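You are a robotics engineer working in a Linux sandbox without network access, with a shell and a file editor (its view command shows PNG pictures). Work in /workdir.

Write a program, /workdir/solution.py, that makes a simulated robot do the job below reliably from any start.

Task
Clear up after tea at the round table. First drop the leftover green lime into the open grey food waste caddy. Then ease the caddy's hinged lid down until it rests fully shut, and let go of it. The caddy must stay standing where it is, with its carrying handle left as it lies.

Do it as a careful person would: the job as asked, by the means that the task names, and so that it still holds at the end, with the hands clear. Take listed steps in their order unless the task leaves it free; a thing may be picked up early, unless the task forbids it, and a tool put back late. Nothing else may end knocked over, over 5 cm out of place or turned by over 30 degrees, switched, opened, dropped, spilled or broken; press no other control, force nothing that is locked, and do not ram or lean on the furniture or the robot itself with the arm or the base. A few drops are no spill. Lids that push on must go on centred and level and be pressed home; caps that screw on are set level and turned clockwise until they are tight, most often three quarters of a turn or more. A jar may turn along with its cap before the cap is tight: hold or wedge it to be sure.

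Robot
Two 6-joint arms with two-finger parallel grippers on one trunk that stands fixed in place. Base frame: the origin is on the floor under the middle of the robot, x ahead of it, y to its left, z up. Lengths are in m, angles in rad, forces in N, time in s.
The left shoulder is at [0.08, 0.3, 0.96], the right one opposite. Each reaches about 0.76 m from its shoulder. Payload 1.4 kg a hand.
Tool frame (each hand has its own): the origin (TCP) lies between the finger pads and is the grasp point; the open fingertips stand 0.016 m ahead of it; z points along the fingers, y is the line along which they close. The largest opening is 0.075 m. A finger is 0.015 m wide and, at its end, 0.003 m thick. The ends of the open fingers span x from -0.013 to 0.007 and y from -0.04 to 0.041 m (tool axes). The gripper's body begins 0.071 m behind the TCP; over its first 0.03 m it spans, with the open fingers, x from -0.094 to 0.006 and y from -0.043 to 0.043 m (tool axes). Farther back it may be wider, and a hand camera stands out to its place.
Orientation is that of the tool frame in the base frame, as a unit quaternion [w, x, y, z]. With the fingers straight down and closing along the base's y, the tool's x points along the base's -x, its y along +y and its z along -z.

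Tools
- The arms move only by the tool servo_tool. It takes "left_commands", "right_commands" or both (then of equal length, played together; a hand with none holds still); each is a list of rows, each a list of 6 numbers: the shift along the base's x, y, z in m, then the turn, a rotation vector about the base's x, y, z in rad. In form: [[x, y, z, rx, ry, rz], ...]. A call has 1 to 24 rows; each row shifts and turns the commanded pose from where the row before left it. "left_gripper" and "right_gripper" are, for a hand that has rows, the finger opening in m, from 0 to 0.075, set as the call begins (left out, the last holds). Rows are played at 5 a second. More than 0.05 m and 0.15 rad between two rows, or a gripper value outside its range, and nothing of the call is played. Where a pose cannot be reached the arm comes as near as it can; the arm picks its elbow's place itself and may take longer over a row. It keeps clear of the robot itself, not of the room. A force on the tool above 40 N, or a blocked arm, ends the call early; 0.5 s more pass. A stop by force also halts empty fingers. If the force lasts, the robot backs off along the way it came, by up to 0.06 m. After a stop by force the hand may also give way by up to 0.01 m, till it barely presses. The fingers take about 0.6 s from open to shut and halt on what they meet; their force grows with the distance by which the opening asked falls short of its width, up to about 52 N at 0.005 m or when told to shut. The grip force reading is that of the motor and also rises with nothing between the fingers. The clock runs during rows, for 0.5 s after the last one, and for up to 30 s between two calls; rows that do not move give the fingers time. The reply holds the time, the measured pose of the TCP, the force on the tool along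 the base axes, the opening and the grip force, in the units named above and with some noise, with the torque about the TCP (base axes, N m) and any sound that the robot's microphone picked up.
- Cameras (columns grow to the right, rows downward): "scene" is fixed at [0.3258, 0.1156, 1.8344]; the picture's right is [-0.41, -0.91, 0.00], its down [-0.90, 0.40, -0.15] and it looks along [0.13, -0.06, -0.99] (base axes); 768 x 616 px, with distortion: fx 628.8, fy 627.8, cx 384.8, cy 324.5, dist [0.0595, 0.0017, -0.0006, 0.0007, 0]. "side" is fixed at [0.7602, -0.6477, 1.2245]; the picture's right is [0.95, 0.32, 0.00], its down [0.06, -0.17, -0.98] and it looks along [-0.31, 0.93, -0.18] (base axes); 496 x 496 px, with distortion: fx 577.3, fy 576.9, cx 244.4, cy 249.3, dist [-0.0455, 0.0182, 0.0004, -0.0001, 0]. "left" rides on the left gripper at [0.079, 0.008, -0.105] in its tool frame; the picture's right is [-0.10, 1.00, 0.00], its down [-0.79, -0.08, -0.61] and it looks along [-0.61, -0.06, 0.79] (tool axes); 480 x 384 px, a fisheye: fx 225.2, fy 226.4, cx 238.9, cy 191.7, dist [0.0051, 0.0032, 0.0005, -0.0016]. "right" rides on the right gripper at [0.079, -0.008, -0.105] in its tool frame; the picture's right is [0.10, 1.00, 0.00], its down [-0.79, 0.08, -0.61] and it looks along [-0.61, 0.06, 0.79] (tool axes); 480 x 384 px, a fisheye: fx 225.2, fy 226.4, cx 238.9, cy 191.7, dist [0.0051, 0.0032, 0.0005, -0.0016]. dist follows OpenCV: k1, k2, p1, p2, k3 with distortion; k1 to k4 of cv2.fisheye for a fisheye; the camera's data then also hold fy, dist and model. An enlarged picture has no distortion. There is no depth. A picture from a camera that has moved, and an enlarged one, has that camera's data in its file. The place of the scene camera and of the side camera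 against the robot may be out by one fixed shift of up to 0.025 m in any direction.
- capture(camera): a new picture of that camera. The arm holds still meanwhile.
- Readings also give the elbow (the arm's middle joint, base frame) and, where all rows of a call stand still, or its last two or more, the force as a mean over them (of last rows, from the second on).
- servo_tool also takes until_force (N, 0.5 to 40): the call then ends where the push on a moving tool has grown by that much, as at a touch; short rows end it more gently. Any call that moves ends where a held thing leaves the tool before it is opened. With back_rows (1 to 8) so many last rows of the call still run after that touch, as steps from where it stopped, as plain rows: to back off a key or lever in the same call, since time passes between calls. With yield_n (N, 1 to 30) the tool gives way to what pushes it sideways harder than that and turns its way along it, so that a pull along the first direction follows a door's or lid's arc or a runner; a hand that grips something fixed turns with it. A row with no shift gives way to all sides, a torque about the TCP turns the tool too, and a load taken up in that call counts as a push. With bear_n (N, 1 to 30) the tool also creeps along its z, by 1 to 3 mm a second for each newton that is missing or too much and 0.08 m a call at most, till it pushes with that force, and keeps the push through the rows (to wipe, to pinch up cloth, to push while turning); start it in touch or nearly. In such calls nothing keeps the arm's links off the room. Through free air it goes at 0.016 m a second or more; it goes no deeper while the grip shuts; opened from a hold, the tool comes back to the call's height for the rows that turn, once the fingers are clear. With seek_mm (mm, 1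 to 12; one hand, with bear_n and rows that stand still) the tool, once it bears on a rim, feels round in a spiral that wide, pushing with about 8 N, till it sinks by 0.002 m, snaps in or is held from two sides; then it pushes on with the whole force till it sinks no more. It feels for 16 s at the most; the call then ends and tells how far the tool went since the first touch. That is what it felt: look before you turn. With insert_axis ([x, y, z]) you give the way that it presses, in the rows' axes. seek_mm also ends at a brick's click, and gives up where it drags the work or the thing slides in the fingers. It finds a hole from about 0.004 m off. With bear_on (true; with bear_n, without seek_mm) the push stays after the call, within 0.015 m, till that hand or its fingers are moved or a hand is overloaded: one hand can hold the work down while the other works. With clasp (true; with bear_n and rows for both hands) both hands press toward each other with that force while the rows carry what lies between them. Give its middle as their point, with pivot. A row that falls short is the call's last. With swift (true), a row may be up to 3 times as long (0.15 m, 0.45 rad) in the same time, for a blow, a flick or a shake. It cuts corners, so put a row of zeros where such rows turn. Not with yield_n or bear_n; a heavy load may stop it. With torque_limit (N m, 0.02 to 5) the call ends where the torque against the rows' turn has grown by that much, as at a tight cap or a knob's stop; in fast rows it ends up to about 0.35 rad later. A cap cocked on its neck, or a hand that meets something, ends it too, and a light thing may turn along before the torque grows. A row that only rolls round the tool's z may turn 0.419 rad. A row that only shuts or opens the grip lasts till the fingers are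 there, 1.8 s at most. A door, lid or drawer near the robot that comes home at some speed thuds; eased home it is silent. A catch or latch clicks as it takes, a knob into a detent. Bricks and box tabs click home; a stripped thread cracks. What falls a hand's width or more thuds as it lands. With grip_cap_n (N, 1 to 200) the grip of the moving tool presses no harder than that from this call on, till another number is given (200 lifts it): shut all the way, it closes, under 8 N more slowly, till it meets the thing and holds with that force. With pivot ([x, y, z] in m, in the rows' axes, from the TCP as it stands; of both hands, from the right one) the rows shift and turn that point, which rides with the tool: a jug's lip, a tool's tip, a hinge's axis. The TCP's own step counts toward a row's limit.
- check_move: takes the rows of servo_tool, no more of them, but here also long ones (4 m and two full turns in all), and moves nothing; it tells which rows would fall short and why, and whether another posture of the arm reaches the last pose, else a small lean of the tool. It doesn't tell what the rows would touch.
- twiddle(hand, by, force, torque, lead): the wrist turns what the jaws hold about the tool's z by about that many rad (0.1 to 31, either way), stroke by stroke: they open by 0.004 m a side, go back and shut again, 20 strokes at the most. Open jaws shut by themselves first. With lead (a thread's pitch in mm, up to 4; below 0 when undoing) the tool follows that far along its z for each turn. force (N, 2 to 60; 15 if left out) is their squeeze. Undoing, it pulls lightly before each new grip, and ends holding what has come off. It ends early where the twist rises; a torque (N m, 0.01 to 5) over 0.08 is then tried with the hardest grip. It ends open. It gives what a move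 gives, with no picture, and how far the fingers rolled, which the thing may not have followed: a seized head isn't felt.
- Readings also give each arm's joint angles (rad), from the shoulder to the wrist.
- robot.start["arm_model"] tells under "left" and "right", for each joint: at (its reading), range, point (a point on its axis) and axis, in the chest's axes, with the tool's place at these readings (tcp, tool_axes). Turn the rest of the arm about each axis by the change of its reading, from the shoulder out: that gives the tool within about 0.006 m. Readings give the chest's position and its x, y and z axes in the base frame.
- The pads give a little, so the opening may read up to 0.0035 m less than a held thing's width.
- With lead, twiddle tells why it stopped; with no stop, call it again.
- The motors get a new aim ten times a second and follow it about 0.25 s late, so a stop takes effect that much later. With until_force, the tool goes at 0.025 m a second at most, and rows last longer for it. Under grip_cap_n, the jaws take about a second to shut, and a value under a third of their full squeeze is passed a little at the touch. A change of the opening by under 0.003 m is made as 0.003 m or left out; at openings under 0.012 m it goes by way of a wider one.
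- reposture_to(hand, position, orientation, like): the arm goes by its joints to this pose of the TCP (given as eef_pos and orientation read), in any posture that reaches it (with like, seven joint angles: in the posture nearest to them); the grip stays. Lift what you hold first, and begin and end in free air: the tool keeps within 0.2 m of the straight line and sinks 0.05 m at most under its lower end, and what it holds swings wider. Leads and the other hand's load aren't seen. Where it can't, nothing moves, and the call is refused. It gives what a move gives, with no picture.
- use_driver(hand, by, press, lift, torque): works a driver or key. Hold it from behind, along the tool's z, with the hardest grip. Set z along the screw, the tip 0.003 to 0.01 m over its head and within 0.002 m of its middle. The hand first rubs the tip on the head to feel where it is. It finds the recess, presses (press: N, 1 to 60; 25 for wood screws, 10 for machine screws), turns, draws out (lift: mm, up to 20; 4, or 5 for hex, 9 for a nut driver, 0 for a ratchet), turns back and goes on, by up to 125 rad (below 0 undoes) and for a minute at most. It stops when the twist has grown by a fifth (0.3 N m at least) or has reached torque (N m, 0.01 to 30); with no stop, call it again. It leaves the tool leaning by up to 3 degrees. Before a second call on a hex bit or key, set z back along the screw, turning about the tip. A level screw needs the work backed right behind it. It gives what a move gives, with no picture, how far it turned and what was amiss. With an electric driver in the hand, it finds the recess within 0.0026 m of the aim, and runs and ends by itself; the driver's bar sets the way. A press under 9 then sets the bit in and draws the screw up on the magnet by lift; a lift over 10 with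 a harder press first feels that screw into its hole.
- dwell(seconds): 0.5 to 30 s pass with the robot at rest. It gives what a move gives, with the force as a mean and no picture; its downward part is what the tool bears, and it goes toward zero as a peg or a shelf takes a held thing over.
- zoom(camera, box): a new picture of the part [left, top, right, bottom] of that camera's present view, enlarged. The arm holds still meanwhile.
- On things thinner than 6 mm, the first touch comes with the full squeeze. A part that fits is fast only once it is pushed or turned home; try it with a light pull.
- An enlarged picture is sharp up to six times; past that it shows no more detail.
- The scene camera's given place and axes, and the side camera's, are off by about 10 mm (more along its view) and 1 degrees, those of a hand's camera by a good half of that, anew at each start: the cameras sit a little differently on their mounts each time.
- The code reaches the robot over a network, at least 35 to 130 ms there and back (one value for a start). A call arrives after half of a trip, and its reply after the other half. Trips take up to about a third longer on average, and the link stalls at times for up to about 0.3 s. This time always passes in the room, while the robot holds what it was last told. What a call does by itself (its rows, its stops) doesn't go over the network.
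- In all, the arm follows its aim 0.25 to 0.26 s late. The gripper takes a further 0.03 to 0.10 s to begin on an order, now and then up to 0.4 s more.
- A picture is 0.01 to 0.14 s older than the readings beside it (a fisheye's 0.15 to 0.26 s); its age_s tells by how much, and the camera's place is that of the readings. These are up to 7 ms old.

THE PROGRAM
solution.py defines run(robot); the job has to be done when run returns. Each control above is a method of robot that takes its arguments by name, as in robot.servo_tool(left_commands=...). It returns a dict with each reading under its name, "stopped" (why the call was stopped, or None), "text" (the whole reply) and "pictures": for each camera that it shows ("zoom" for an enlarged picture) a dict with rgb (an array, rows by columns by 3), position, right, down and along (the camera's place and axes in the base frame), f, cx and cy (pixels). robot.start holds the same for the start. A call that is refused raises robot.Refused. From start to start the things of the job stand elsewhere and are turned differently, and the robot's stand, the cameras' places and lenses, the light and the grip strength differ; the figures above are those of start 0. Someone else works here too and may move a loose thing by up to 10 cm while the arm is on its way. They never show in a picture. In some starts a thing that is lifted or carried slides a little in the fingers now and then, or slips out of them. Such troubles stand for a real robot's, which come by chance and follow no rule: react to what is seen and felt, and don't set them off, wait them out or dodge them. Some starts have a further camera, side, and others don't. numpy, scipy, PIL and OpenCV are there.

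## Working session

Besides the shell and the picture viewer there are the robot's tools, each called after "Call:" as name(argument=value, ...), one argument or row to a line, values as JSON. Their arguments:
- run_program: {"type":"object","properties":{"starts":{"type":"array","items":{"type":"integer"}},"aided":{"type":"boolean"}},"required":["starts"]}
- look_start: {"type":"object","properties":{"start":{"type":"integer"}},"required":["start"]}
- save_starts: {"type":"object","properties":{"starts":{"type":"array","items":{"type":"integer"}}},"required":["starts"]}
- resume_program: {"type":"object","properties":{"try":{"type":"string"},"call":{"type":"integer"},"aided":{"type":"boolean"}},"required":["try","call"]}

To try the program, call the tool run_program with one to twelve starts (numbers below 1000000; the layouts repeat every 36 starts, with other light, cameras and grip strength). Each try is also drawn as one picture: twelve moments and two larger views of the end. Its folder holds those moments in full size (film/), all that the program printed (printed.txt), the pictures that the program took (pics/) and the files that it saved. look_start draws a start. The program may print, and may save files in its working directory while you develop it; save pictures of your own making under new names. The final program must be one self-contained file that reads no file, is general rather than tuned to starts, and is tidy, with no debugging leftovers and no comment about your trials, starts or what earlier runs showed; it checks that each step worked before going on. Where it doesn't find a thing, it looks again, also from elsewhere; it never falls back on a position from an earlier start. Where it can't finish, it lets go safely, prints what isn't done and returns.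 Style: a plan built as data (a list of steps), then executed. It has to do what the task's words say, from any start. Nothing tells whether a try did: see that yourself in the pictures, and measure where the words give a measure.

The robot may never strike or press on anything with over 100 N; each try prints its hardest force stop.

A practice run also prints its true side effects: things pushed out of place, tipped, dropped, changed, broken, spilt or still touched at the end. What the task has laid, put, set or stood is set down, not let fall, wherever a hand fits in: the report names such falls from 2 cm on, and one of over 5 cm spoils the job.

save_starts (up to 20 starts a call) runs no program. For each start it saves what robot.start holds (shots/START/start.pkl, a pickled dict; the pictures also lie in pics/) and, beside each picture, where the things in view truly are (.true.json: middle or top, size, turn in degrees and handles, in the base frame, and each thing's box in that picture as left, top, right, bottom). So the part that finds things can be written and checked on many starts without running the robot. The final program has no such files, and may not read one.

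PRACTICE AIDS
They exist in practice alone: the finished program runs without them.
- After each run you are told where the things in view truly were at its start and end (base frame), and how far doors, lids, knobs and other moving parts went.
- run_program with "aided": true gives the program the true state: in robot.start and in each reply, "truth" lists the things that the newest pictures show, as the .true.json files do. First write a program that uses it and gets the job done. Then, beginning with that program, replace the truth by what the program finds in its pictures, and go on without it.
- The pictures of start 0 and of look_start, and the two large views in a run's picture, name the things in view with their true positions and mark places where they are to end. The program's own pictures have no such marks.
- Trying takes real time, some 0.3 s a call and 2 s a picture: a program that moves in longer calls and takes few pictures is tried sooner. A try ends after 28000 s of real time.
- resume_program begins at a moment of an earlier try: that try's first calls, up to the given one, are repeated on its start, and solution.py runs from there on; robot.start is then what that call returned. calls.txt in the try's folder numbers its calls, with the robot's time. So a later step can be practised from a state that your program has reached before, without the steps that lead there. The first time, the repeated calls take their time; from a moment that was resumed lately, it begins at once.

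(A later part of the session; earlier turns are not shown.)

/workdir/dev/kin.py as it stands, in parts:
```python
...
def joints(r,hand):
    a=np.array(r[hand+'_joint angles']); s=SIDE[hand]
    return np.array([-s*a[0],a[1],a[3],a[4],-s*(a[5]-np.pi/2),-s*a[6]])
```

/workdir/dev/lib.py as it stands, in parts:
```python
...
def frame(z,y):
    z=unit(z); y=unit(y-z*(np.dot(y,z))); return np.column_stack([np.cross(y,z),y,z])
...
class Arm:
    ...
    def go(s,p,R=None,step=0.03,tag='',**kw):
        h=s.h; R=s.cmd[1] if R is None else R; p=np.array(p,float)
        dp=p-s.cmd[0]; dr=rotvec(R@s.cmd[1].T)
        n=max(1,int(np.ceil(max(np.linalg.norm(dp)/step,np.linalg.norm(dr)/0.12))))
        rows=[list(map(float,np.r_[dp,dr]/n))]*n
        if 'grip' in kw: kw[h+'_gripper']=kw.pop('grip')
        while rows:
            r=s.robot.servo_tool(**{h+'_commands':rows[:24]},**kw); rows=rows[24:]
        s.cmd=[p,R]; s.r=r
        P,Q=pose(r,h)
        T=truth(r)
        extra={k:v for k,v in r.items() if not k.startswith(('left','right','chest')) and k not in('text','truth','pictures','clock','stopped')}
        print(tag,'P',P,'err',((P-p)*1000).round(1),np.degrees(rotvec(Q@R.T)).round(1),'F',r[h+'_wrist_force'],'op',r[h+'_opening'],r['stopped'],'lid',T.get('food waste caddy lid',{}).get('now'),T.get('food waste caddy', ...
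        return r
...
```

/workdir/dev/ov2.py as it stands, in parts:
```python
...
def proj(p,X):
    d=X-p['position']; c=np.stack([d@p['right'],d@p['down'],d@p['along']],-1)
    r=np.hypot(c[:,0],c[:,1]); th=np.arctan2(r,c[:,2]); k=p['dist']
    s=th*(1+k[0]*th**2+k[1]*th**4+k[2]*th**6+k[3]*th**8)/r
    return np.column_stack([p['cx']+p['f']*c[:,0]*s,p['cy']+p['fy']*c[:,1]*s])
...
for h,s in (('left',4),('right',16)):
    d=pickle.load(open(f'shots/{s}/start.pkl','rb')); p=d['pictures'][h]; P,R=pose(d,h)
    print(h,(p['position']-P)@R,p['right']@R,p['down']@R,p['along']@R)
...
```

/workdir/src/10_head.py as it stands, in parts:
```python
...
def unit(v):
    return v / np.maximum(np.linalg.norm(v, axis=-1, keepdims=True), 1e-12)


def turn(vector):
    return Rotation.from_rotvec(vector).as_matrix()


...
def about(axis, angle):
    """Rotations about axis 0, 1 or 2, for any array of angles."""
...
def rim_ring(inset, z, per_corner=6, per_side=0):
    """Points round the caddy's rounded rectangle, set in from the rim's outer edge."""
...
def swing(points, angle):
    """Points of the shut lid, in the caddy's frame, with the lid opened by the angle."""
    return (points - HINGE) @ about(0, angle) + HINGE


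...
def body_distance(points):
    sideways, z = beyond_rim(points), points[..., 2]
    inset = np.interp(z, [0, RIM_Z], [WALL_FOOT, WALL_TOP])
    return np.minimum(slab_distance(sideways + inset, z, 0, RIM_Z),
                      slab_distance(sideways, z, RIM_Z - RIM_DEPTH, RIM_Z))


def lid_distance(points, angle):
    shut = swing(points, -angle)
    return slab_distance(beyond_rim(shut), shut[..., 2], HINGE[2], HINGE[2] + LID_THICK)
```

View /workdir/dev/a.png

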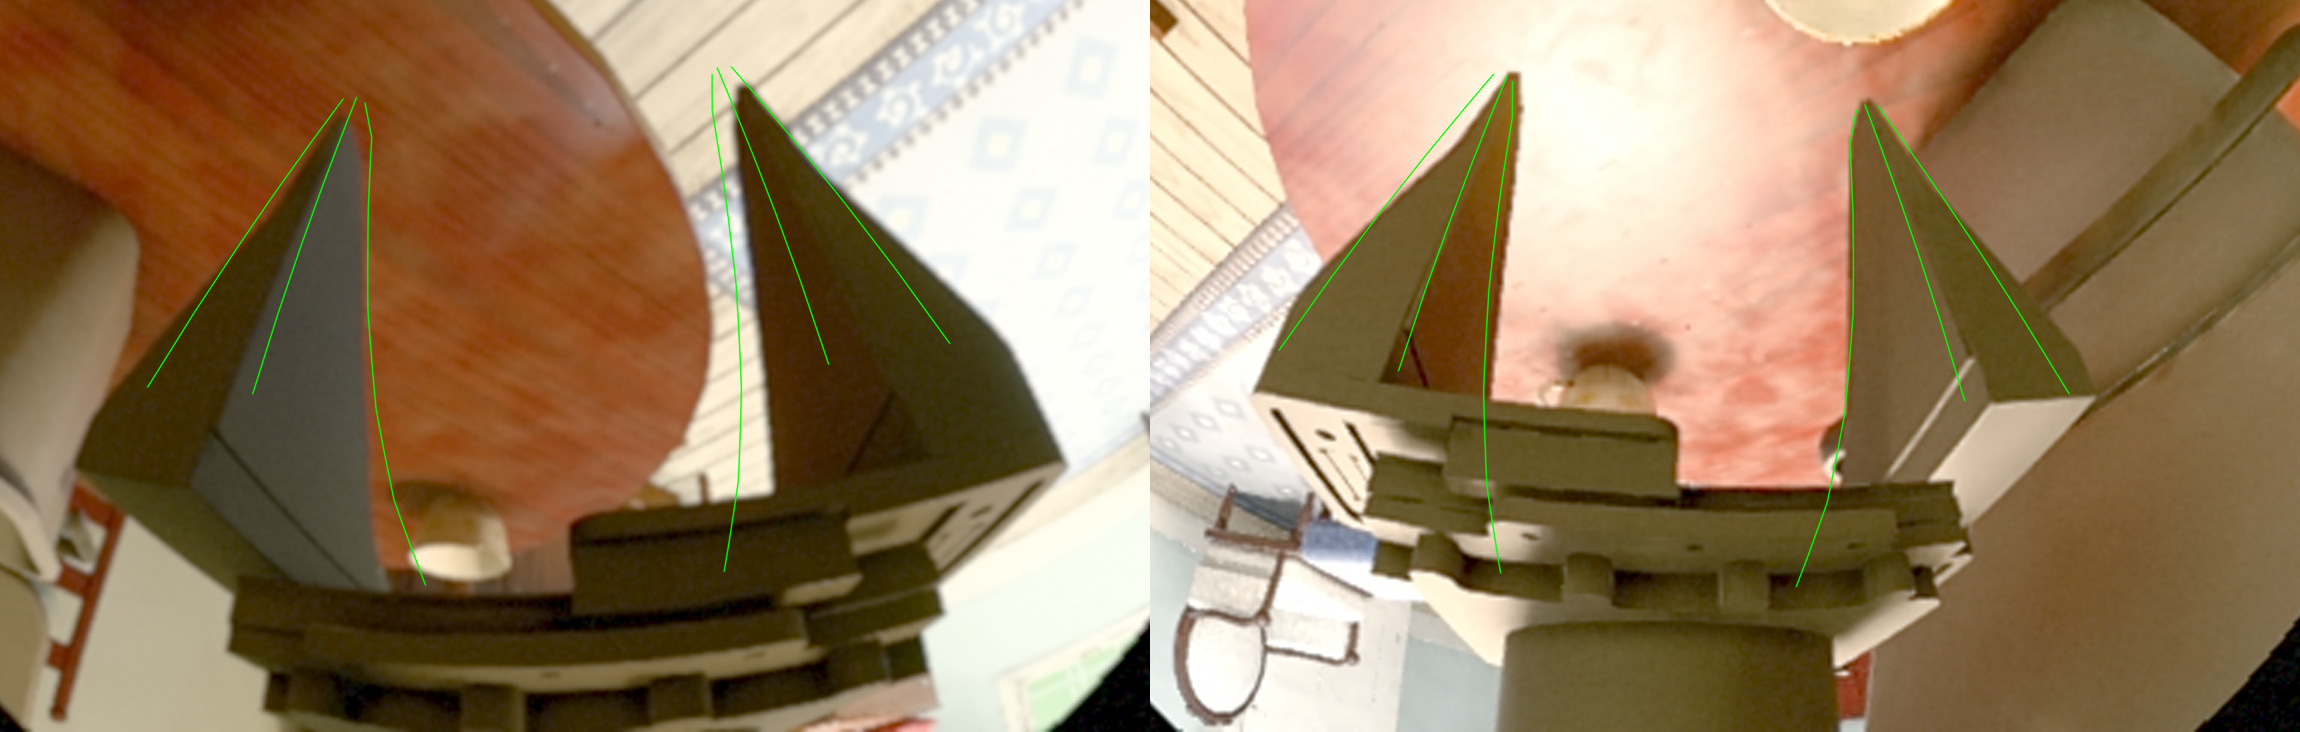

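```bash
cd /workdir; cat > src/20_arm.py <<'E'
# ---------------------------------------------------------------- the arms

UPPER_ARM, FOREARM, FOREARM_BEND = 0.264, 0.2522, 0.2402
WRIST_LENGTH, HAND_LENGTH, TCP_OFFSET = 0.074, 0.1666, 0.044
JOINT_LOW = np.array([-1.4, -1.536, 0.035, -1.536, -1.536, -2.059])
JOINT_HIGH = np.array([1.4, 2.059, 3.054, 1.536, 1.536, 2.059])
FULLY_OPEN = 0.075
FINGERTIP = np.array([0.0, 0.0, 0.015])

# Balls [x, y, z, radius] in the tool's frame; a finger's y counts from its inner face.
FINGER_BALLS = np.array(
    [[x, radius, z, radius] for z, radius, xs in [
        (0.013, 0.002, (0.003, -0.004)), (0.0, 0.003, (0.004, -0.010)),
        (-0.014, 0.004, (0.003, -0.018)), (-0.028, 0.005, (0.002, -0.014, -0.030)),
        (-0.043, 0.007, (0.0, -0.017, -0.034, -0.052)),
        (-0.060, 0.010, (-0.003, -0.023, -0.043, -0.064, -0.086))] for x in xs])
HAND_BALLS = np.array(
    [[x, y, -0.078, 0.016] for x in (-0.008, -0.032, -0.056, -0.080) for y in (-0.03, 0.0, 0.03)]
    + [[-0.044, 0.0, z, 0.034] for z in (-0.105, -0.135, -0.165)]
    + [[-0.082, 0.0, -0.102, 0.02], [0.015, 0.0, -0.107, 0.008], [0.045, 0.0, -0.107, 0.008],
       [0.084, 0.0, -0.112, 0.021]])


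def shoulder_axis(hand):
    return np.array([0.06, 0.3 * HANDS[hand], 0.96])


def read_joints(reply, hand):
    """The six joint angles, with the same signs for both arms."""
    a, side = reply[hand + "_joint angles"], HANDS[hand]
    return np.array([-side * a[0], a[1], a[3], a[4], -side * (a[5] - np.pi / 2), -side * a[6]])


def chain(hand, q):
    """Shoulder, elbow, wrist and knuckle, and the axes of the wrist and of the tool."""
    yawed = about(2, q[..., 0])
    shoulder = shoulder_axis(hand) + 0.02 * yawed[..., 0]
    elbow = shoulder + UPPER_ARM * (yawed @ about(1, q[..., 1]))[..., 2]
    wrist = elbow + FOREARM * (yawed @ about(1, q[..., 1] + q[..., 2] - FOREARM_BEND))[..., 2]
    pitched = yawed @ about(1, q[..., 1:4].sum(-1))
    knuckle = wrist + WRIST_LENGTH * pitched[..., 2]
    return shoulder, elbow, wrist, knuckle, pitched, pitched @ about(0, q[..., 4]) @ about(2, q[..., 5])


def forward(hand, q):
    """The tool's place and axes at these joint angles."""
    _, _, _, knuckle, _, axes = chain(hand, q)
    return knuckle + HAND_LENGTH * axes[..., 2] + TCP_OFFSET * axes[..., 0], axes


def inverse(hand, place, axes):
    """Joint angles for tool poses, and the room left to the joints' ends and to full stretch."""
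    knuckle = place - HAND_LENGTH * axes[..., 2] - TCP_OFFSET * axes[..., 0] - shoulder_axis(hand)
    yaw = np.arctan2(knuckle[..., 1], knuckle[..., 0])
    local = about(2, -yaw) @ axes
    pitch = (np.arctan2(local[..., 0, 2], local[..., 2, 2]) + np.pi / 2) % (2 * np.pi) - np.pi / 2
    out = np.hypot(knuckle[..., 0], knuckle[..., 1]) - 0.02 - WRIST_LENGTH * np.sin(pitch)
    high = knuckle[..., 2] - WRIST_LENGTH * np.cos(pitch)
    span = np.hypot(out, high)
    bend = np.arccos(np.clip((span ** 2 - UPPER_ARM ** 2 - FOREARM ** 2) / (2 * UPPER_ARM * FOREARM), -1, 1))
    lift = np.arctan2(out, high) - np.arctan2(FOREARM * np.sin(bend), UPPER_ARM + FOREARM * np.cos(bend))
    q = np.stack([yaw, lift, bend + FOREARM_BEND, pitch - lift - bend - FOREARM_BEND,
                  -np.arcsin(np.clip(local[..., 1, 2], -1, 1)),
                  np.arctan2(local[..., 1, 0], local[..., 1, 1])], -1)
    room = np.minimum(q - JOINT_LOW, JOINT_HIGH - q).min(-1)
    return q, np.minimum(room, 10 * (UPPER_ARM + FOREARM - span))


def arm_balls(hand, q, opening):
    """Centres and radii of balls that stand for the arm; the two fingers come first."""
    shoulder, elbow, wrist, knuckle, pitched, axes = chain(hand, q)
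    finger = FINGER_BALLS + [0, opening / 2, 0, 0]
    tool = np.vstack([finger, finger * [1, -1, 1, 1], HAND_BALLS])
    centres = knuckle[..., None, :] + (tool[:, :3] + [TCP_OFFSET, 0, HAND_LENGTH]) @ np.swapaxes(axes, -1, -2)
    links = [knuckle - 0.055 * pitched[..., 0], wrist, (wrist + knuckle) / 2 - 0.03 * pitched[..., 0]]
    links += [wrist + t * (elbow - wrist) for t in (0.2, 0.4, 0.6, 0.8, 1.0)]
    links += [elbow + t * (shoulder - elbow) for t in (0.25, 0.5, 0.75)]
    return (np.concatenate([centres, np.stack(links, -2)], -2),
            np.concatenate([tool[:, 3], np.full(len(links), 0.047)]))


E
cat > src/30_vision.py <<'E'
# ---------------------------------------------------------------- seeing

# The estimate's vector: the caddy's x, y and turn, the table's height, the lid's angle, then
# each camera's shift and tilt on its mount, then each arm's true minus read joint angles.
CADDY, TABLE, LID = np.arange(3), 3, 4
MOUNT = {name: 5 + 6 * i + np.arange(6) for i, name in enumerate(["scene", "side", "left", "right"])}
SLACK = {hand: 29 + 6 * i + np.arange(6) for i, hand in enumerate(HANDS)}
SIZE = 41

# The caddy's body and lid as [inset, height] profiles swept round the rim.
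BODY_PROFILE = [(WALL_FOOT + 0.004, 0.0), (WALL_FOOT, 0.004), (WALL_TOP, RIM_Z - RIM_DEPTH),
                (0.0, RIM_Z - RIM_DEPTH), (0.0, RIM_Z - 0.002), (0.002, RIM_Z),
                (RIM_WIDTH, RIM_Z), (RIM_WIDTH + 0.004, RIM_Z - 0.04)]
LID_PROFILE = [(0.003, HINGE[2]), (0.0, HINGE[2] + 0.003), (0.0005, HINGE[2] + 0.008),
               (0.005, HINGE[2] + LID_THICK)]
# A finger's outline as its hand's camera sees it, in the tool's frame, y from the inner face.
FINGER_OUTLINE = np.array([
    [0.007, 0.019, -0.068], [0.007, 0.019, -0.058], [0.007, 0.011, -0.035], [0.007, 0.005, -0.010],
    [0.007, 0.002, 0.013], [0.004, 0.0, 0.016], [-0.004, 0.0, 0.013], [-0.013, 0.0, 0.0],
    [-0.025, 0.0, -0.018], [-0.036, 0.0, -0.033]])


def spread(start, end, spacing):
    count = max(1, int(round(np.linalg.norm(end - start) / spacing)))
    return start + (np.arange(count)[:, None] + 0.5) / count * (end - start)


class Shell:
    """Points on the edges of a swept profile, each with the normals of the faces that meet there."""

    def __init__(self, profile, crease=None):
        rings = np.array([rim_ring(*level) for level in profile])
        onward = np.roll(rings, -1, 1)
        faces = unit(np.cross(onward[:-1] - rings[:-1], rings[1:] - rings[:-1]))
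        below = np.concatenate([np.broadcast_to(-UP, faces[:1].shape), faces])
        above = np.concatenate([faces, np.broadcast_to(UP, faces[:1].shape)])
        last = len(rings) - (crease is not None)
        edges = [(rings[k, j], onward[k, j], below[k, j], above[k, j], k == crease)
                 for k in range(last) for j in range(rings.shape[1])]
        edges += [(rings[k, j], rings[k + 1, j], faces[k, j - 1], faces[k, j], False)
                  for k in range(last - 1) for j in range(rings.shape[1])
                  if np.linalg.norm(rings[k, j] - rings[k + 1, j]) > 0.006]
        rows = [np.concatenate([point, unit(end - start), one, other, [sharp]])
                for start, end, one, other, sharp in edges for point in spread(start, end, 0.009)]
        self.points, self.along, self.one, self.other, sharp = np.split(np.array(rows), [3, 6, 9, 12], 1)
        self.sharp = sharp[:, 0] > 0

    def outline(self, eye):
        sight = eye - self.points
        one, other = (sight * self.one).sum(1) > 0, (sight * self.other).sum(1) > 0
        shown = (one != other) | (self.sharp & one)
        return self.points[shown], self.along[shown]


BODY_SHELL, LID_SHELL = Shell(BODY_PROFILE, crease=6), Shell(LID_PROFILE)


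def to_world(x, points):
    return points @ about(2, x[2]).T + [x[0], x[1], x[TABLE]]


def to_caddy(x, points):
    return (points - [x[0], x[1], x[TABLE]]) @ about(2, x[2])


class View:
    """One picture, with the readings that belong to it."""

    def __init__(self, name, reply, mount=None):
        self.name, self.lens, self.mount = name, reply["pictures"][name], mount
        self.joints = {hand: read_joints(reply, hand) for hand in HANDS}
        self.opening = {hand: reply[hand + "_opening"] for hand in HANDS}
        self.rgb = cv2.GaussianBlur(np.asarray(self.lens["rgb"], np.float32), (0, 0), 0.8)
        grey = self.rgb.mean(2)
        level = cv2.GaussianBlur(grey, (0, 0), 2.5) + 20
        red, green, blue = np.moveaxis(self.rgb / (grey[..., None] + 15), 2, 0)
        slopes = np.array([[cv2.Sobel(layer, cv2.CV_32F, dx, 1 - dx, scale=0.125) * gain
                            for layer, gain in [(grey, 1 / level), (red - green, 1.0), (green - blue, 0.5)]]
                           for dx in (1, 0)])
        self.tensor = np.dstack([(slopes[i] * slopes[j]).sum(0) for i, j in [(0, 0), (0, 1), (1, 1)]])
        self.edge_maps = {}

    def pose(self, x):
        """The camera's place and axes (right, down, along) under the estimate x."""
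        error = x[MOUNT[self.name]]
        if self.name not in HANDS:
            return self.lens["position"] + error[:3], lens_axes(self.lens) @ turn(error[3:])
        place, axes = forward(self.name, self.joints[self.name] + x[SLACK[self.name]])
        return place + axes @ (self.mount[0] + error[:3]), axes @ self.mount[1] @ turn(error[3:])

    def bulge(self, radius):
        """How much the lens stretches a picture radius (an angle, for a fisheye)."""
        k = np.asarray(self.lens.get("dist", np.zeros(5)))
        k = k if self.lens.get("model") == "fisheye" else k[[0, 1, 4]]
        return 1 + sum(c * radius ** (2 * i + 2) for i, c in enumerate(k))

    def project(self, x, points):
        eye, axes = self.pose(x)
        seen = (points - eye) @ axes
        off_axis = np.maximum(np.linalg.norm(seen[..., :2], axis=-1), 1e-9)
        angle = np.arctan2(off_axis, seen[..., 2])
        radius = angle if self.lens.get("model") == "fisheye" else np.tan(np.minimum(angle, 1.2))
        flat = seen[..., :2] * (radius * self.bulge(radius) / off_axis)[..., None]
        return flat * [self.lens["f"], self.lens.get("fy", self.lens["f"])] + self.middle()

    def rays(self, x, pixels):
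        flat = (pixels - self.middle()) / [self.lens["f"], self.lens.get("fy", self.lens["f"])]
        radius = bent = np.linalg.norm(flat, axis=-1, keepdims=True)
        for _ in range(4):
            radius = bent / self.bulge(radius)
        angle = radius if self.lens.get("model") == "fisheye" else np.arctan(radius)
        return np.concatenate([unit(flat) * np.sin(angle), np.cos(angle)], -1) @ self.pose(x)[1].T

    def middle(self):
        return np.array([self.lens["cx"], self.lens["cy"]])

    def contains(self, pixels):
        height, width = self.rgb.shape[:2]
        inside = ((pixels > 3) & (pixels < [width - 4, height - 4])).all(-1)
        if self.lens.get("model") == "fisheye":
            inside &= np.linalg.norm(pixels - self.middle(), axis=-1) < width / 2 - 10
        return inside

    def behind_robot(self, x, points):
        eye = self.pose(x)[0]
        hidden = np.zeros(len(points), bool)
        for hand in HANDS:
            centres, radii = arm_balls(hand, self.joints[hand] + x[SLACK[hand]], self.opening[hand])
            keep = np.linalg.norm(centres - eye, axis=1) > radii + 0.035
            centres, radii = centres[keep] - eye, radii[keep]
            depth = np.clip(unit(points - eye) @ centres.T, 0, np.linalg.norm(points - eye, axis=1)[:, None])
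            miss = np.linalg.norm(depth[..., None] * unit(points - eye)[:, None] - centres, axis=2)
            hidden |= (miss < radii + 0.006).any(1)
        return hidden

    def sample(self, image, pixels):
        pixels = pixels.astype(np.float32)
        return cv2.remap(image, pixels[..., 0], pixels[..., 1], cv2.INTER_LINEAR)

    def edge_map(self, blur):
        """Edge strength from 0 to 1 for each of eight directions across the edge."""
        if blur not in self.edge_maps:
            angles = np.arange(8) * np.pi / 8
            maps = edge_strength(self.tensor[None], np.column_stack([np.cos(angles), np.sin(angles)])[:, None, None])
            self.edge_maps[blur] = np.array([cv2.GaussianBlur(np.float32(m / (m + 0.04)), (0, 0), blur) for m in maps])
        return self.edge_maps[blur]


def lens_axes(lens):
    return Rotation.from_matrix(np.column_stack([lens["right"], lens["down"], lens["along"]])).as_matrix()


def edge_strength(tensor, normals):
    """How much more the picture changes across an edge with these normals than along it."""
    nx, ny = normals[..., 0], normals[..., 1]
    across = tensor[..., 0] * nx * nx + 2 * tensor[..., 1] * nx * ny + tensor[..., 2] * ny * ny
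    lengthways = tensor[..., 0] + tensor[..., 2] - across
    return np.maximum(np.sqrt(np.abs(across)) - np.sqrt(np.abs(lengthways)), 0)


def caddy_outline(view, x):
    """The caddy's edges in view: a function from an estimate to their points, and their directions."""
    eye = to_caddy(x, view.pose(x)[0])
    body, body_along = BODY_SHELL.outline(eye)
    lid, lid_along = LID_SHELL.outline(swing(eye, -x[LID]))
    points = np.vstack([body, swing(lid, x[LID])])
    along = np.vstack([body_along, lid_along @ about(0, x[LID])])
    on_lid = np.arange(len(points)) >= len(body)
    sight = points[:, None] + unit(eye - points)[:, None] * np.arange(0.006, 0.3, 0.007)[:, None]
    shown = ((body_distance(sight).min(1) > -0.002) & ((lid_distance(sight, x[LID]).min(1) > 0) | on_lid)
             & ~view.behind_robot(x, to_world(x, points)) & view.contains(view.project(x, to_world(x, points))))
    body, lid = body[shown[~on_lid]], lid[shown[on_lid]]
    return (lambda y: to_world(y, np.vstack([body, swing(lid, y[LID])]))), along[shown] @ about(2, x[2]).T


def finger_outline(view, x):
    """As caddy_outline, for the fingers of the hand that carries the camera."""
    hand, points, along = view.name, [], []
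    for side in (1, -1):
        corners = (FINGER_OUTLINE + [0, view.opening[hand] / 2, 0]) * [1, side, 1]
        for start, end in zip(corners, corners[1:]):
            run = spread(start, end, 0.003)
            points += list(run)
            along += [unit(end - start)] * len(run)

    def placed(y):
        place, axes = forward(hand, view.joints[hand] + y[SLACK[hand]])
        return place + np.array(points) @ axes.T
    return placed, np.array(along) @ forward(hand, view.joints[hand] + x[SLACK[hand]])[1].T


def linearise(view, x, outline, free):
    """An outline's pixels, its normals, and how the pixels move with the free parts of the estimate."""
    placed, along = outline(view, x)
    pixels = view.project(x, placed(x))
    normals = unit(view.project(x, placed(x) + 1e-4 * along) - pixels)[:, ::-1] * [1, -1]
    nudged = x + 1e-5 * np.eye(SIZE)[free]
    slopes = np.stack([view.project(y, placed(y)) - pixels for y in nudged], -1) / 1e-5
    return pixels, normals, slopes


def nearest_edges(view, pixels, normals, reach):
    """The offset along each normal to the likeliest edge within reach, and its weight."""
    steps = np.arange(-reach - 1, reach + 1.01, 0.5)
    line = pixels[:, None] + normals[:, None] * steps[:, None]
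    strength = edge_strength(view.sample(view.tensor, line), normals[:, None])
    before, here, after = strength[:, :-2], strength[:, 1:-1], strength[:, 2:]
    appeal = ((here >= before) & (here > after)) * here / (here + 0.03) * np.exp(-(steps[1:-1] / reach) ** 2)
    best = np.arange(len(pixels)), appeal.argmax(1)
    bend = np.minimum(before[best] - 2 * here[best] + after[best], -1e-9)
    offsets = steps[1:-1][best[1]] + np.clip(0.25 * (before[best] - after[best]) / bend, -0.5, 0.5)
    return offsets, (appeal[best] > 0) * here[best] ** 2 / (here[best] ** 2 + 0.025 ** 2)


def snap(view, start, prior, stiffness, outline, free, reaches):
    """Pull an outline onto the picture's edges: the estimate, what the edges tell, and the match."""
    x, told, match = start.copy(), 0 * stiffness, 0.0
    for reach in reaches:
        if len(outline(view, x)[1]) < 25:
            return x, 0 * stiffness, 0.0
        pixels, normals, slopes = linearise(view, x, outline, free)
        offsets, weights = nearest_edges(view, pixels, normals, reach)
        rows, step = np.einsum("ni,nik->nk", normals, slopes), np.zeros(len(free))
        for _ in range(4):
            misses = offsets - rows @ step
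            trust = weights / (1 + (misses / (0.4 * reach)) ** 2) ** 2 / 2.0 ** 2
            told = rows.T @ (rows * trust[:, None])
            step = np.linalg.solve(told + stiffness, rows.T @ (trust * offsets) + stiffness @ (prior - x)[free])
        x[free] += step
        match = np.mean(weights * np.exp(-0.5 * misses ** 2))
    return x, told, match


def likely_starts(view, x, doubt, outline, free, count):
    """Estimates, drawn within the doubt, that lay the outline best on the picture's edges."""
    if len(outline(view, x)[1]) < 25:
        return []
    pixels, normals, slopes = linearise(view, x, outline, free)
    direction = np.round(np.arctan2(normals[:, 1], normals[:, 0]) / (np.pi / 8)).astype(int) % 8
    root, random = np.linalg.cholesky(doubt), np.random.default_rng(0)
    slopes = (slopes @ root).reshape(-1, len(free))
    blur_of_draw = np.sqrt((slopes ** 2).sum(1).mean())
    draws = random.normal(size=(4000, len(free))) * 1.2
    groups = np.arange(len(draws))
    for blur in (4.0, 2.5, 1.5, 1.0):
        moved = np.round(pixels + (draws @ slopes.T).reshape(len(draws), -1, 2)).astype(int)
        moved = np.clip(moved, 0, np.array(view.rgb.shape[1::-1]) - 1)
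        scores = view.edge_map(blur)[direction, moved[..., 1], moved[..., 0]].mean(1)
        order = np.argsort(-scores + 0.001 * (draws ** 2).sum(1))
        best = order[np.sort(np.unique(groups[order], return_index=True)[1])][:4 * count]
        kept, groups = draws[best], np.repeat(np.arange(len(best)), 100)
        draws = kept[groups] + random.normal(size=(len(groups), len(free))) * min(0.7, 0.7 * blur / blur_of_draw)
    return [x + np.eye(SIZE)[free].T @ root @ draw for draw in kept[:count]]


class Estimate:
    """The vector x and its covariance, refined picture by picture."""

    def __init__(self):
        self.x, sigma = np.zeros(SIZE), np.zeros(SIZE)
        self.x[TABLE], self.x[LID] = TABLE_Z, LID_OPEN
        sigma[CADDY], sigma[TABLE], sigma[LID] = 1.0, 0.003, 1.0 * DEG
        for name, index in MOUNT.items():
            sigma[index] = np.repeat([0.0045, 0.45 * DEG] if name in HANDS else [0.013, 0.7 * DEG], 3)
        for index in SLACK.values():
            self.x[index] = np.array([0, 0.3, 0.4, 0.7, 0, 0]) * DEG
            sigma[index] = np.array([0.8, 0.9, 1.0, 1.5, 1.5, 1.5]) * DEG
        self.cov = np.diag(sigma ** 2)

    def loosen(self, index, sigma):
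        self.cov[index, index] += np.square(sigma)

    def assume(self, index, value, sigma):
        self.x[index] = value
        self.cov[index, :] = self.cov[:, index] = 0
        self.loosen(index, sigma)

    def free_for(self, view, outline):
        if outline is finger_outline:
            return MOUNT[view.name]
        return np.concatenate([CADDY, [TABLE, LID], MOUNT[view.name], SLACK.get(view.name, CADDY[:0])])

    def best_fit(self, view, outline, starts=None):
        """The best match of an outline from several starts, without changing the estimate."""
        free = self.free_for(view, outline)
        doubt = self.cov[np.ix_(free, free)]
        stiffness = np.linalg.inv(doubt)
        if starts is None:
            starts = [self.x] + likely_starts(view, self.x, doubt, outline, free, 5)

        def merit(fit):
            change = (fit[0] - self.x)[free]
            return fit[2] - 0.003 * change @ stiffness @ change
        rough = max((snap(view, start, self.x, stiffness, outline, free, (4, 3, 2)) for start in starts), key=merit)
        return snap(view, rough[0], self.x, stiffness, outline, free, (3, 2, 2))

    def absorb(self, view, outline, least, starts=None):
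        """Take in what a picture shows of an outline, if it matches at least that well."""
        free = self.free_for(view, outline)
        x, told, match = self.best_fit(view, outline, starts)
        if match >= least:
            doubt = self.cov[np.ix_(free, free)]
            gain = self.cov[:, free] @ np.linalg.inv(doubt)
            self.x = self.x + gain @ (x - self.x)[free]
            cov = self.cov - gain @ (doubt - np.linalg.inv(np.linalg.inv(doubt) + told)) @ gain.T
            self.cov = (cov + cov.T) / 2
        return match >= least


def hand_mount(reply, hand):
    """Where a hand's camera is said to sit, in its tool's frame."""
    place, axes = forward(hand, read_joints(reply, hand))
    lens = reply["pictures"][hand]
    return (lens["position"] - place) @ axes, axes.T @ lens_axes(lens)


def top_view(view, x, height, cell):
    """A grid over the robot's work space at this height, and its pixels in the picture."""
    grid = np.stack(np.meshgrid(np.arange(0.1, 1.0, cell), np.arange(-0.55, 0.55, cell), [height],
                                indexing="ij"), -1)[:, :, 0]
    return grid, view.project(x, grid)


def rim_candidates(view, x, count=6):
    """Poses of the caddy, both ways round, at which an overhead picture shows something like its rim."""
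    cell = 0.003
    grid, pixels = top_view(view, x, x[TABLE] + RIM_Z, cell)
    steps = unit(np.array([np.gradient(pixels, axis=i) for i in (0, 1)]))
    tensor, maps = view.sample(view.tensor, pixels), []
    for angle in np.arange(12) * np.pi / 12:
        strength = edge_strength(tensor, unit(np.cos(angle) * steps[0] + np.sin(angle) * steps[1]))
        maps.append(np.pad(cv2.GaussianBlur(np.float32(strength / (strength + 0.04)), (0, 0), 1.3), 60))
    corners = [rim_ring(inset, 0) for inset in (0.0, RIM_WIDTH)]
    edges = [(point, end - start) for ring in corners for start, end in zip(ring, np.roll(ring, -1, 0))
             for point in spread(start, end, 0.014)]
    yaws = np.arange(0, np.pi, 5 * DEG)
    scores = np.zeros((len(yaws),) + grid.shape[:2], np.float32)
    for score, yaw in zip(scores, yaws):
        for point, along in edges:
            i, j = 60 + np.round(about(2, yaw) @ point / cell).astype(int)[:2]
            across = int(round((np.arctan2(along[1], along[0]) + yaw + np.pi / 2) / (np.pi / 12))) % 12
            score += maps[across][i:i + grid.shape[0], j:j + grid.shape[1]]
    found = []
    for _ in range(count):
        k, i, j = np.unravel_index(scores.argmax(), scores.shape)
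        scores[(k + np.arange(-4, 5)) % len(yaws), max(i - 6, 0):i + 7, max(j - 6, 0):j + 7] = 0
        found += [np.concatenate([grid[i, j, :2], [yaws[k] + flip], x[3:]]) for flip in (0, -np.pi)]
    return found


E
cat > dev/common.py <<'E'
import sys,json,pickle,glob,os,time
import numpy as np,cv2
np.set_printoptions(precision=3,suppress=True,linewidth=170)
for _f in sorted(glob.glob('/workdir/src/[0-9]*.py')): exec(compile(open(_f).read(),_f,'exec'))
def true_things(s):
    T={}
    for f in glob.glob(f'/workdir/shots/{s}/pics/*.true.json'):
        for t in json.load(open(f))['things']: T[t['name']]=t
    return T
def load(s): return pickle.load(open(f'/workdir/shots/{s}/start.pkl','rb'))
def true_caddy(T):
    c=T['food waste caddy']; return np.array(c['centre'][:2]+[c['yaw']*DEG])
def wrap(a): return (a+np.pi)%(2*np.pi)-np.pi
def draw(view,x,outlines,scale=1,gamma=0.7):
    im=(255*(view.lens['rgb'][...,::-1]/255.)**gamma).astype('u1')
    im=cv2.resize(im,None,fx=scale,fy=scale,interpolation=cv2.INTER_CUBIC)
    for o in outlines:
        pl,al=o(view,x)
        if len(al):
            for u in view.project(x,pl(x)): cv2.circle(im,tuple(np.int32(((u+0.5)*scale-0.5)*8)),9,(0,255,0),-1,cv2.LINE_AA,3)
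    return im
def sheet(ims,f,cols=4):
    ims=list(ims); h=max(i.shape[0] for i in ims); w=max(i.shape[1] for i in ims)
    ims=[cv2.copyMakeBorder(i,0,h-i.shape[0],0,w-i.shape[1],0) for i in ims]
    while len(ims)%cols: ims.append(np.zeros_like(ims[0]))
    cv2.imwrite(f,np.vstack([np.hstack(ims[i:i+cols]) for i in range(0,len(ims),cols)]))
E
cat > dev/t_scene.py <<'E'
exec(open('dev/common.py').read())
ss=[int(a) for a in sys.argv[1:]] or sorted(int(x) for x in os.listdir('shots'))
errs=[];res={}
for s in ss:
    d=load(s); T=true_things(s); t=time.time(); E=Estimate(); v=View('scene',d)
    E.x[CADDY]=[0.55,0,0]; E.loosen(2,10.)
    C=rim_candidates(v,E.x); t1=time.time()-t
    ms=[E.best_fit(v,caddy_outline,[c]) for c in C]
    ms.sort(key=lambda m:-m[2]); x=ms[0][0]
    other=max(m[2] for m in ms if np.abs(m[0][:2]-x[:2]).max()>0.03 or abs(wrap(m[0][2]-x[2]))>0.3)
    e=x[:3]-true_caddy(T); e[2]=wrap(e[2]); errs.append(e*[1000,1000,1/DEG]); res[s]=x
    print(s,errs[-1].round(1),'match %.2f other %.2f lid %.1f'%(ms[0][2],other,x[LID]/DEG),'%.1f %.1f s'%(t1,time.time()-t))
print(np.mean(errs,0),np.std(errs,0)); pickle.dump(res,open('dev/scene_fit.pkl','wb'))
E
timeout 550 python3 dev/t_scene.py
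```

```text
0 [19.5  9.5  0.2] match 0.74 other 0.54 lid 107.8 0.3 1.2 s
1 [ -0.5 -24.2  -1.6] match 0.68 other 0.61 lid 107.6 0.3 1.3 s
2 [-14.9  -7.2  -0.9] match 0.68 other 0.63 lid 108.6 0.3 1.2 s
3 [-27.   13.1   0.5] match 0.73 other 0.62 lid 107.7 0.2 1.1 s
4 [  0.3 -12.7  -0.4] match 0.75 other 0.63 lid 108.0 0.2 1.1 s
5 [-1.  36.   0.3] match 0.75 other 0.64 lid 108.0 0.3 1.1 s
6 [-8.6 -5.5 -2. ] match 0.70 other 0.55 lid 107.8 0.2 1.1 s
7 [-14.   15.5  -0.1] match 0.69 other 0.56 lid 108.1 0.2 1.1 s
8 [-10.9   5.4  -0. ] match 0.70 other 0.55 lid 108.4 0.3 1.2 s
9 [-21.5   5.3  -0.5] match 0.70 other 0.52 lid 108.7 0.4 1.2 s
10 [  4.1 -19.9  -1.7] match 0.60 other 0.54 lid 107.1 0.3 1.4 s
11 [-14.9 -13.2   0.2] match 0.77 other 0.52 lid 108.4 0.4 1.5 s
12 [-26.   -7.1   0.5] match 0.72 other 0.71 lid 107.8 0.3 0.9 s
13 [-2.9  9.4  0.7] match 0.58 other 0.50 lid 108.1 0.4 1.2 s
14 [ 6.9  6.7 -0.1] match 0.78 other 0.65 lid 108.3 0.2 1.1 s
15 [29.  19.5 -0.6] match 0.73 other 0.59 lid 107.8 0.2 1.1 s
16 [-17.4   3.2  -0.1] match 0.70 other 0.57 lid 108.3 0.3 1.0 s
17 [-5.3  1.2 -0.3] match 0.65 other 0.55 lid 107.8 0.3 1.1 s
18 [-5.5 -6.7 -0.1] match 0.72 other 0.49 lid 108.4 0.3 1.2 s
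19 [-8.5 22.3  0.9] match 0.79 other 0.67 lid 108.2 0.4 1.9 s
20 [ 1.  -5.1  1.2] match 0.71 other 0.57 lid 108.2 0.5 1.4 s
21 [ 7.3 -3.7  0.1] match 0.71 other 0.57 lid 108.5 0.2 1.3 s
22 [-37.9   9.2   0.6] match 0.63 other 0.57 lid 106.9 0.3 1.7 s
23 [ 7.8  7.7 -2.9] match 0.39 other 0.31 lid 107.9 0.3 1.5 s
24 [18.8 -4.   1.4] match 0.73 other 0.64 lid 108.0 0.3 1.1 s
25 [15.1 -2.5 -1.2] match 0.46 other 0.37 lid 107.4 0.3 1.2 s
26 [-9.1  3.7 -0.4] match 0.71 other 0.51 lid 108.1 0.3 1.4 s
27 [-34.4  -3.9  -0.9] match 0.64 other 0.56 lid 107.6 0.3 1.2 s
28 [ 0.1 18.8  0.2] match 0.46 other 0.37 lid 108.1 0.3 1.2 s
29 [-3.3 17.2  0.5] match 0.63 other 0.52 lid 108.5 0.4 1.3 s
30 [20.  14.7 -0.3] match 0.77 other 0.55 lid 107.2 0.4 1.1 s
31 [ 6.8  0.8 -0.9] match 0.61 other 0.48 lid 108.2 0.2 1.1 s
32 [ 7.8 10.6 -0.1] match 0.80 other 0.62 lid 107.9 0.4 1.2 s
33 [29.9  4.9 -0.4] match 0.74 other 0.64 lid 107.9 0.3 1.3 s
34 [-4.5  7.3 -0.1] match 0.72 other 0.63 lid 107.1 0.2 1.2 s
35 [-10.6  30.9  -0.4] match 0.72 other 0.63 lid 107.7 0.2 1.0 s
[-2.895  4.372 -0.241] [15.871 12.832  0.874]
```

```bash
cd /workdir; cat > dev/t_ov.py <<'E'
exec(open('dev/common.py').read())
res=pickle.load(open('dev/scene_fit.pkl','rb')); ims=[]
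for s in (23,25,28,12):
    v=View('scene',load(s)); x=res[s]; im=draw(v,x,[caddy_outline],2)
    u=(v.project(x,to_world(x,np.array([0,0.05,0.2])))*2).astype(int)
    im=cv2.copyMakeBorder(im,300,300,300,300,0); ims.append(im[u[1]:u[1]+600,u[0]+50:u[0]+550])
for s in (3,5,7,11):
    d=load(s); v=View('side',d); E=Estimate(); E.assume(CADDY,true_caddy(true_things(s)),[1e-3,1e-3,5e-3])
    x,_,m=E.best_fit(v,caddy_outline); print(s,m); im=draw(v,x,[caddy_outline],2)
    u=(v.project(x,to_world(x,np.array([0,0.03,0.18])))*2).astype(int)
    im=cv2.copyMakeBorder(im,300,300,300,300,0); ims.append(im[u[1]:u[1]+600,u[0]+50:u[0]+550])
sheet(ims,'dev/a.png')
E
timeout 200 python3 dev/t_ov.py
```

```text
3 0.6327917962692711
5 0.6594557334554543
7 0.5874868325525954
11 0.6207990821094149
```

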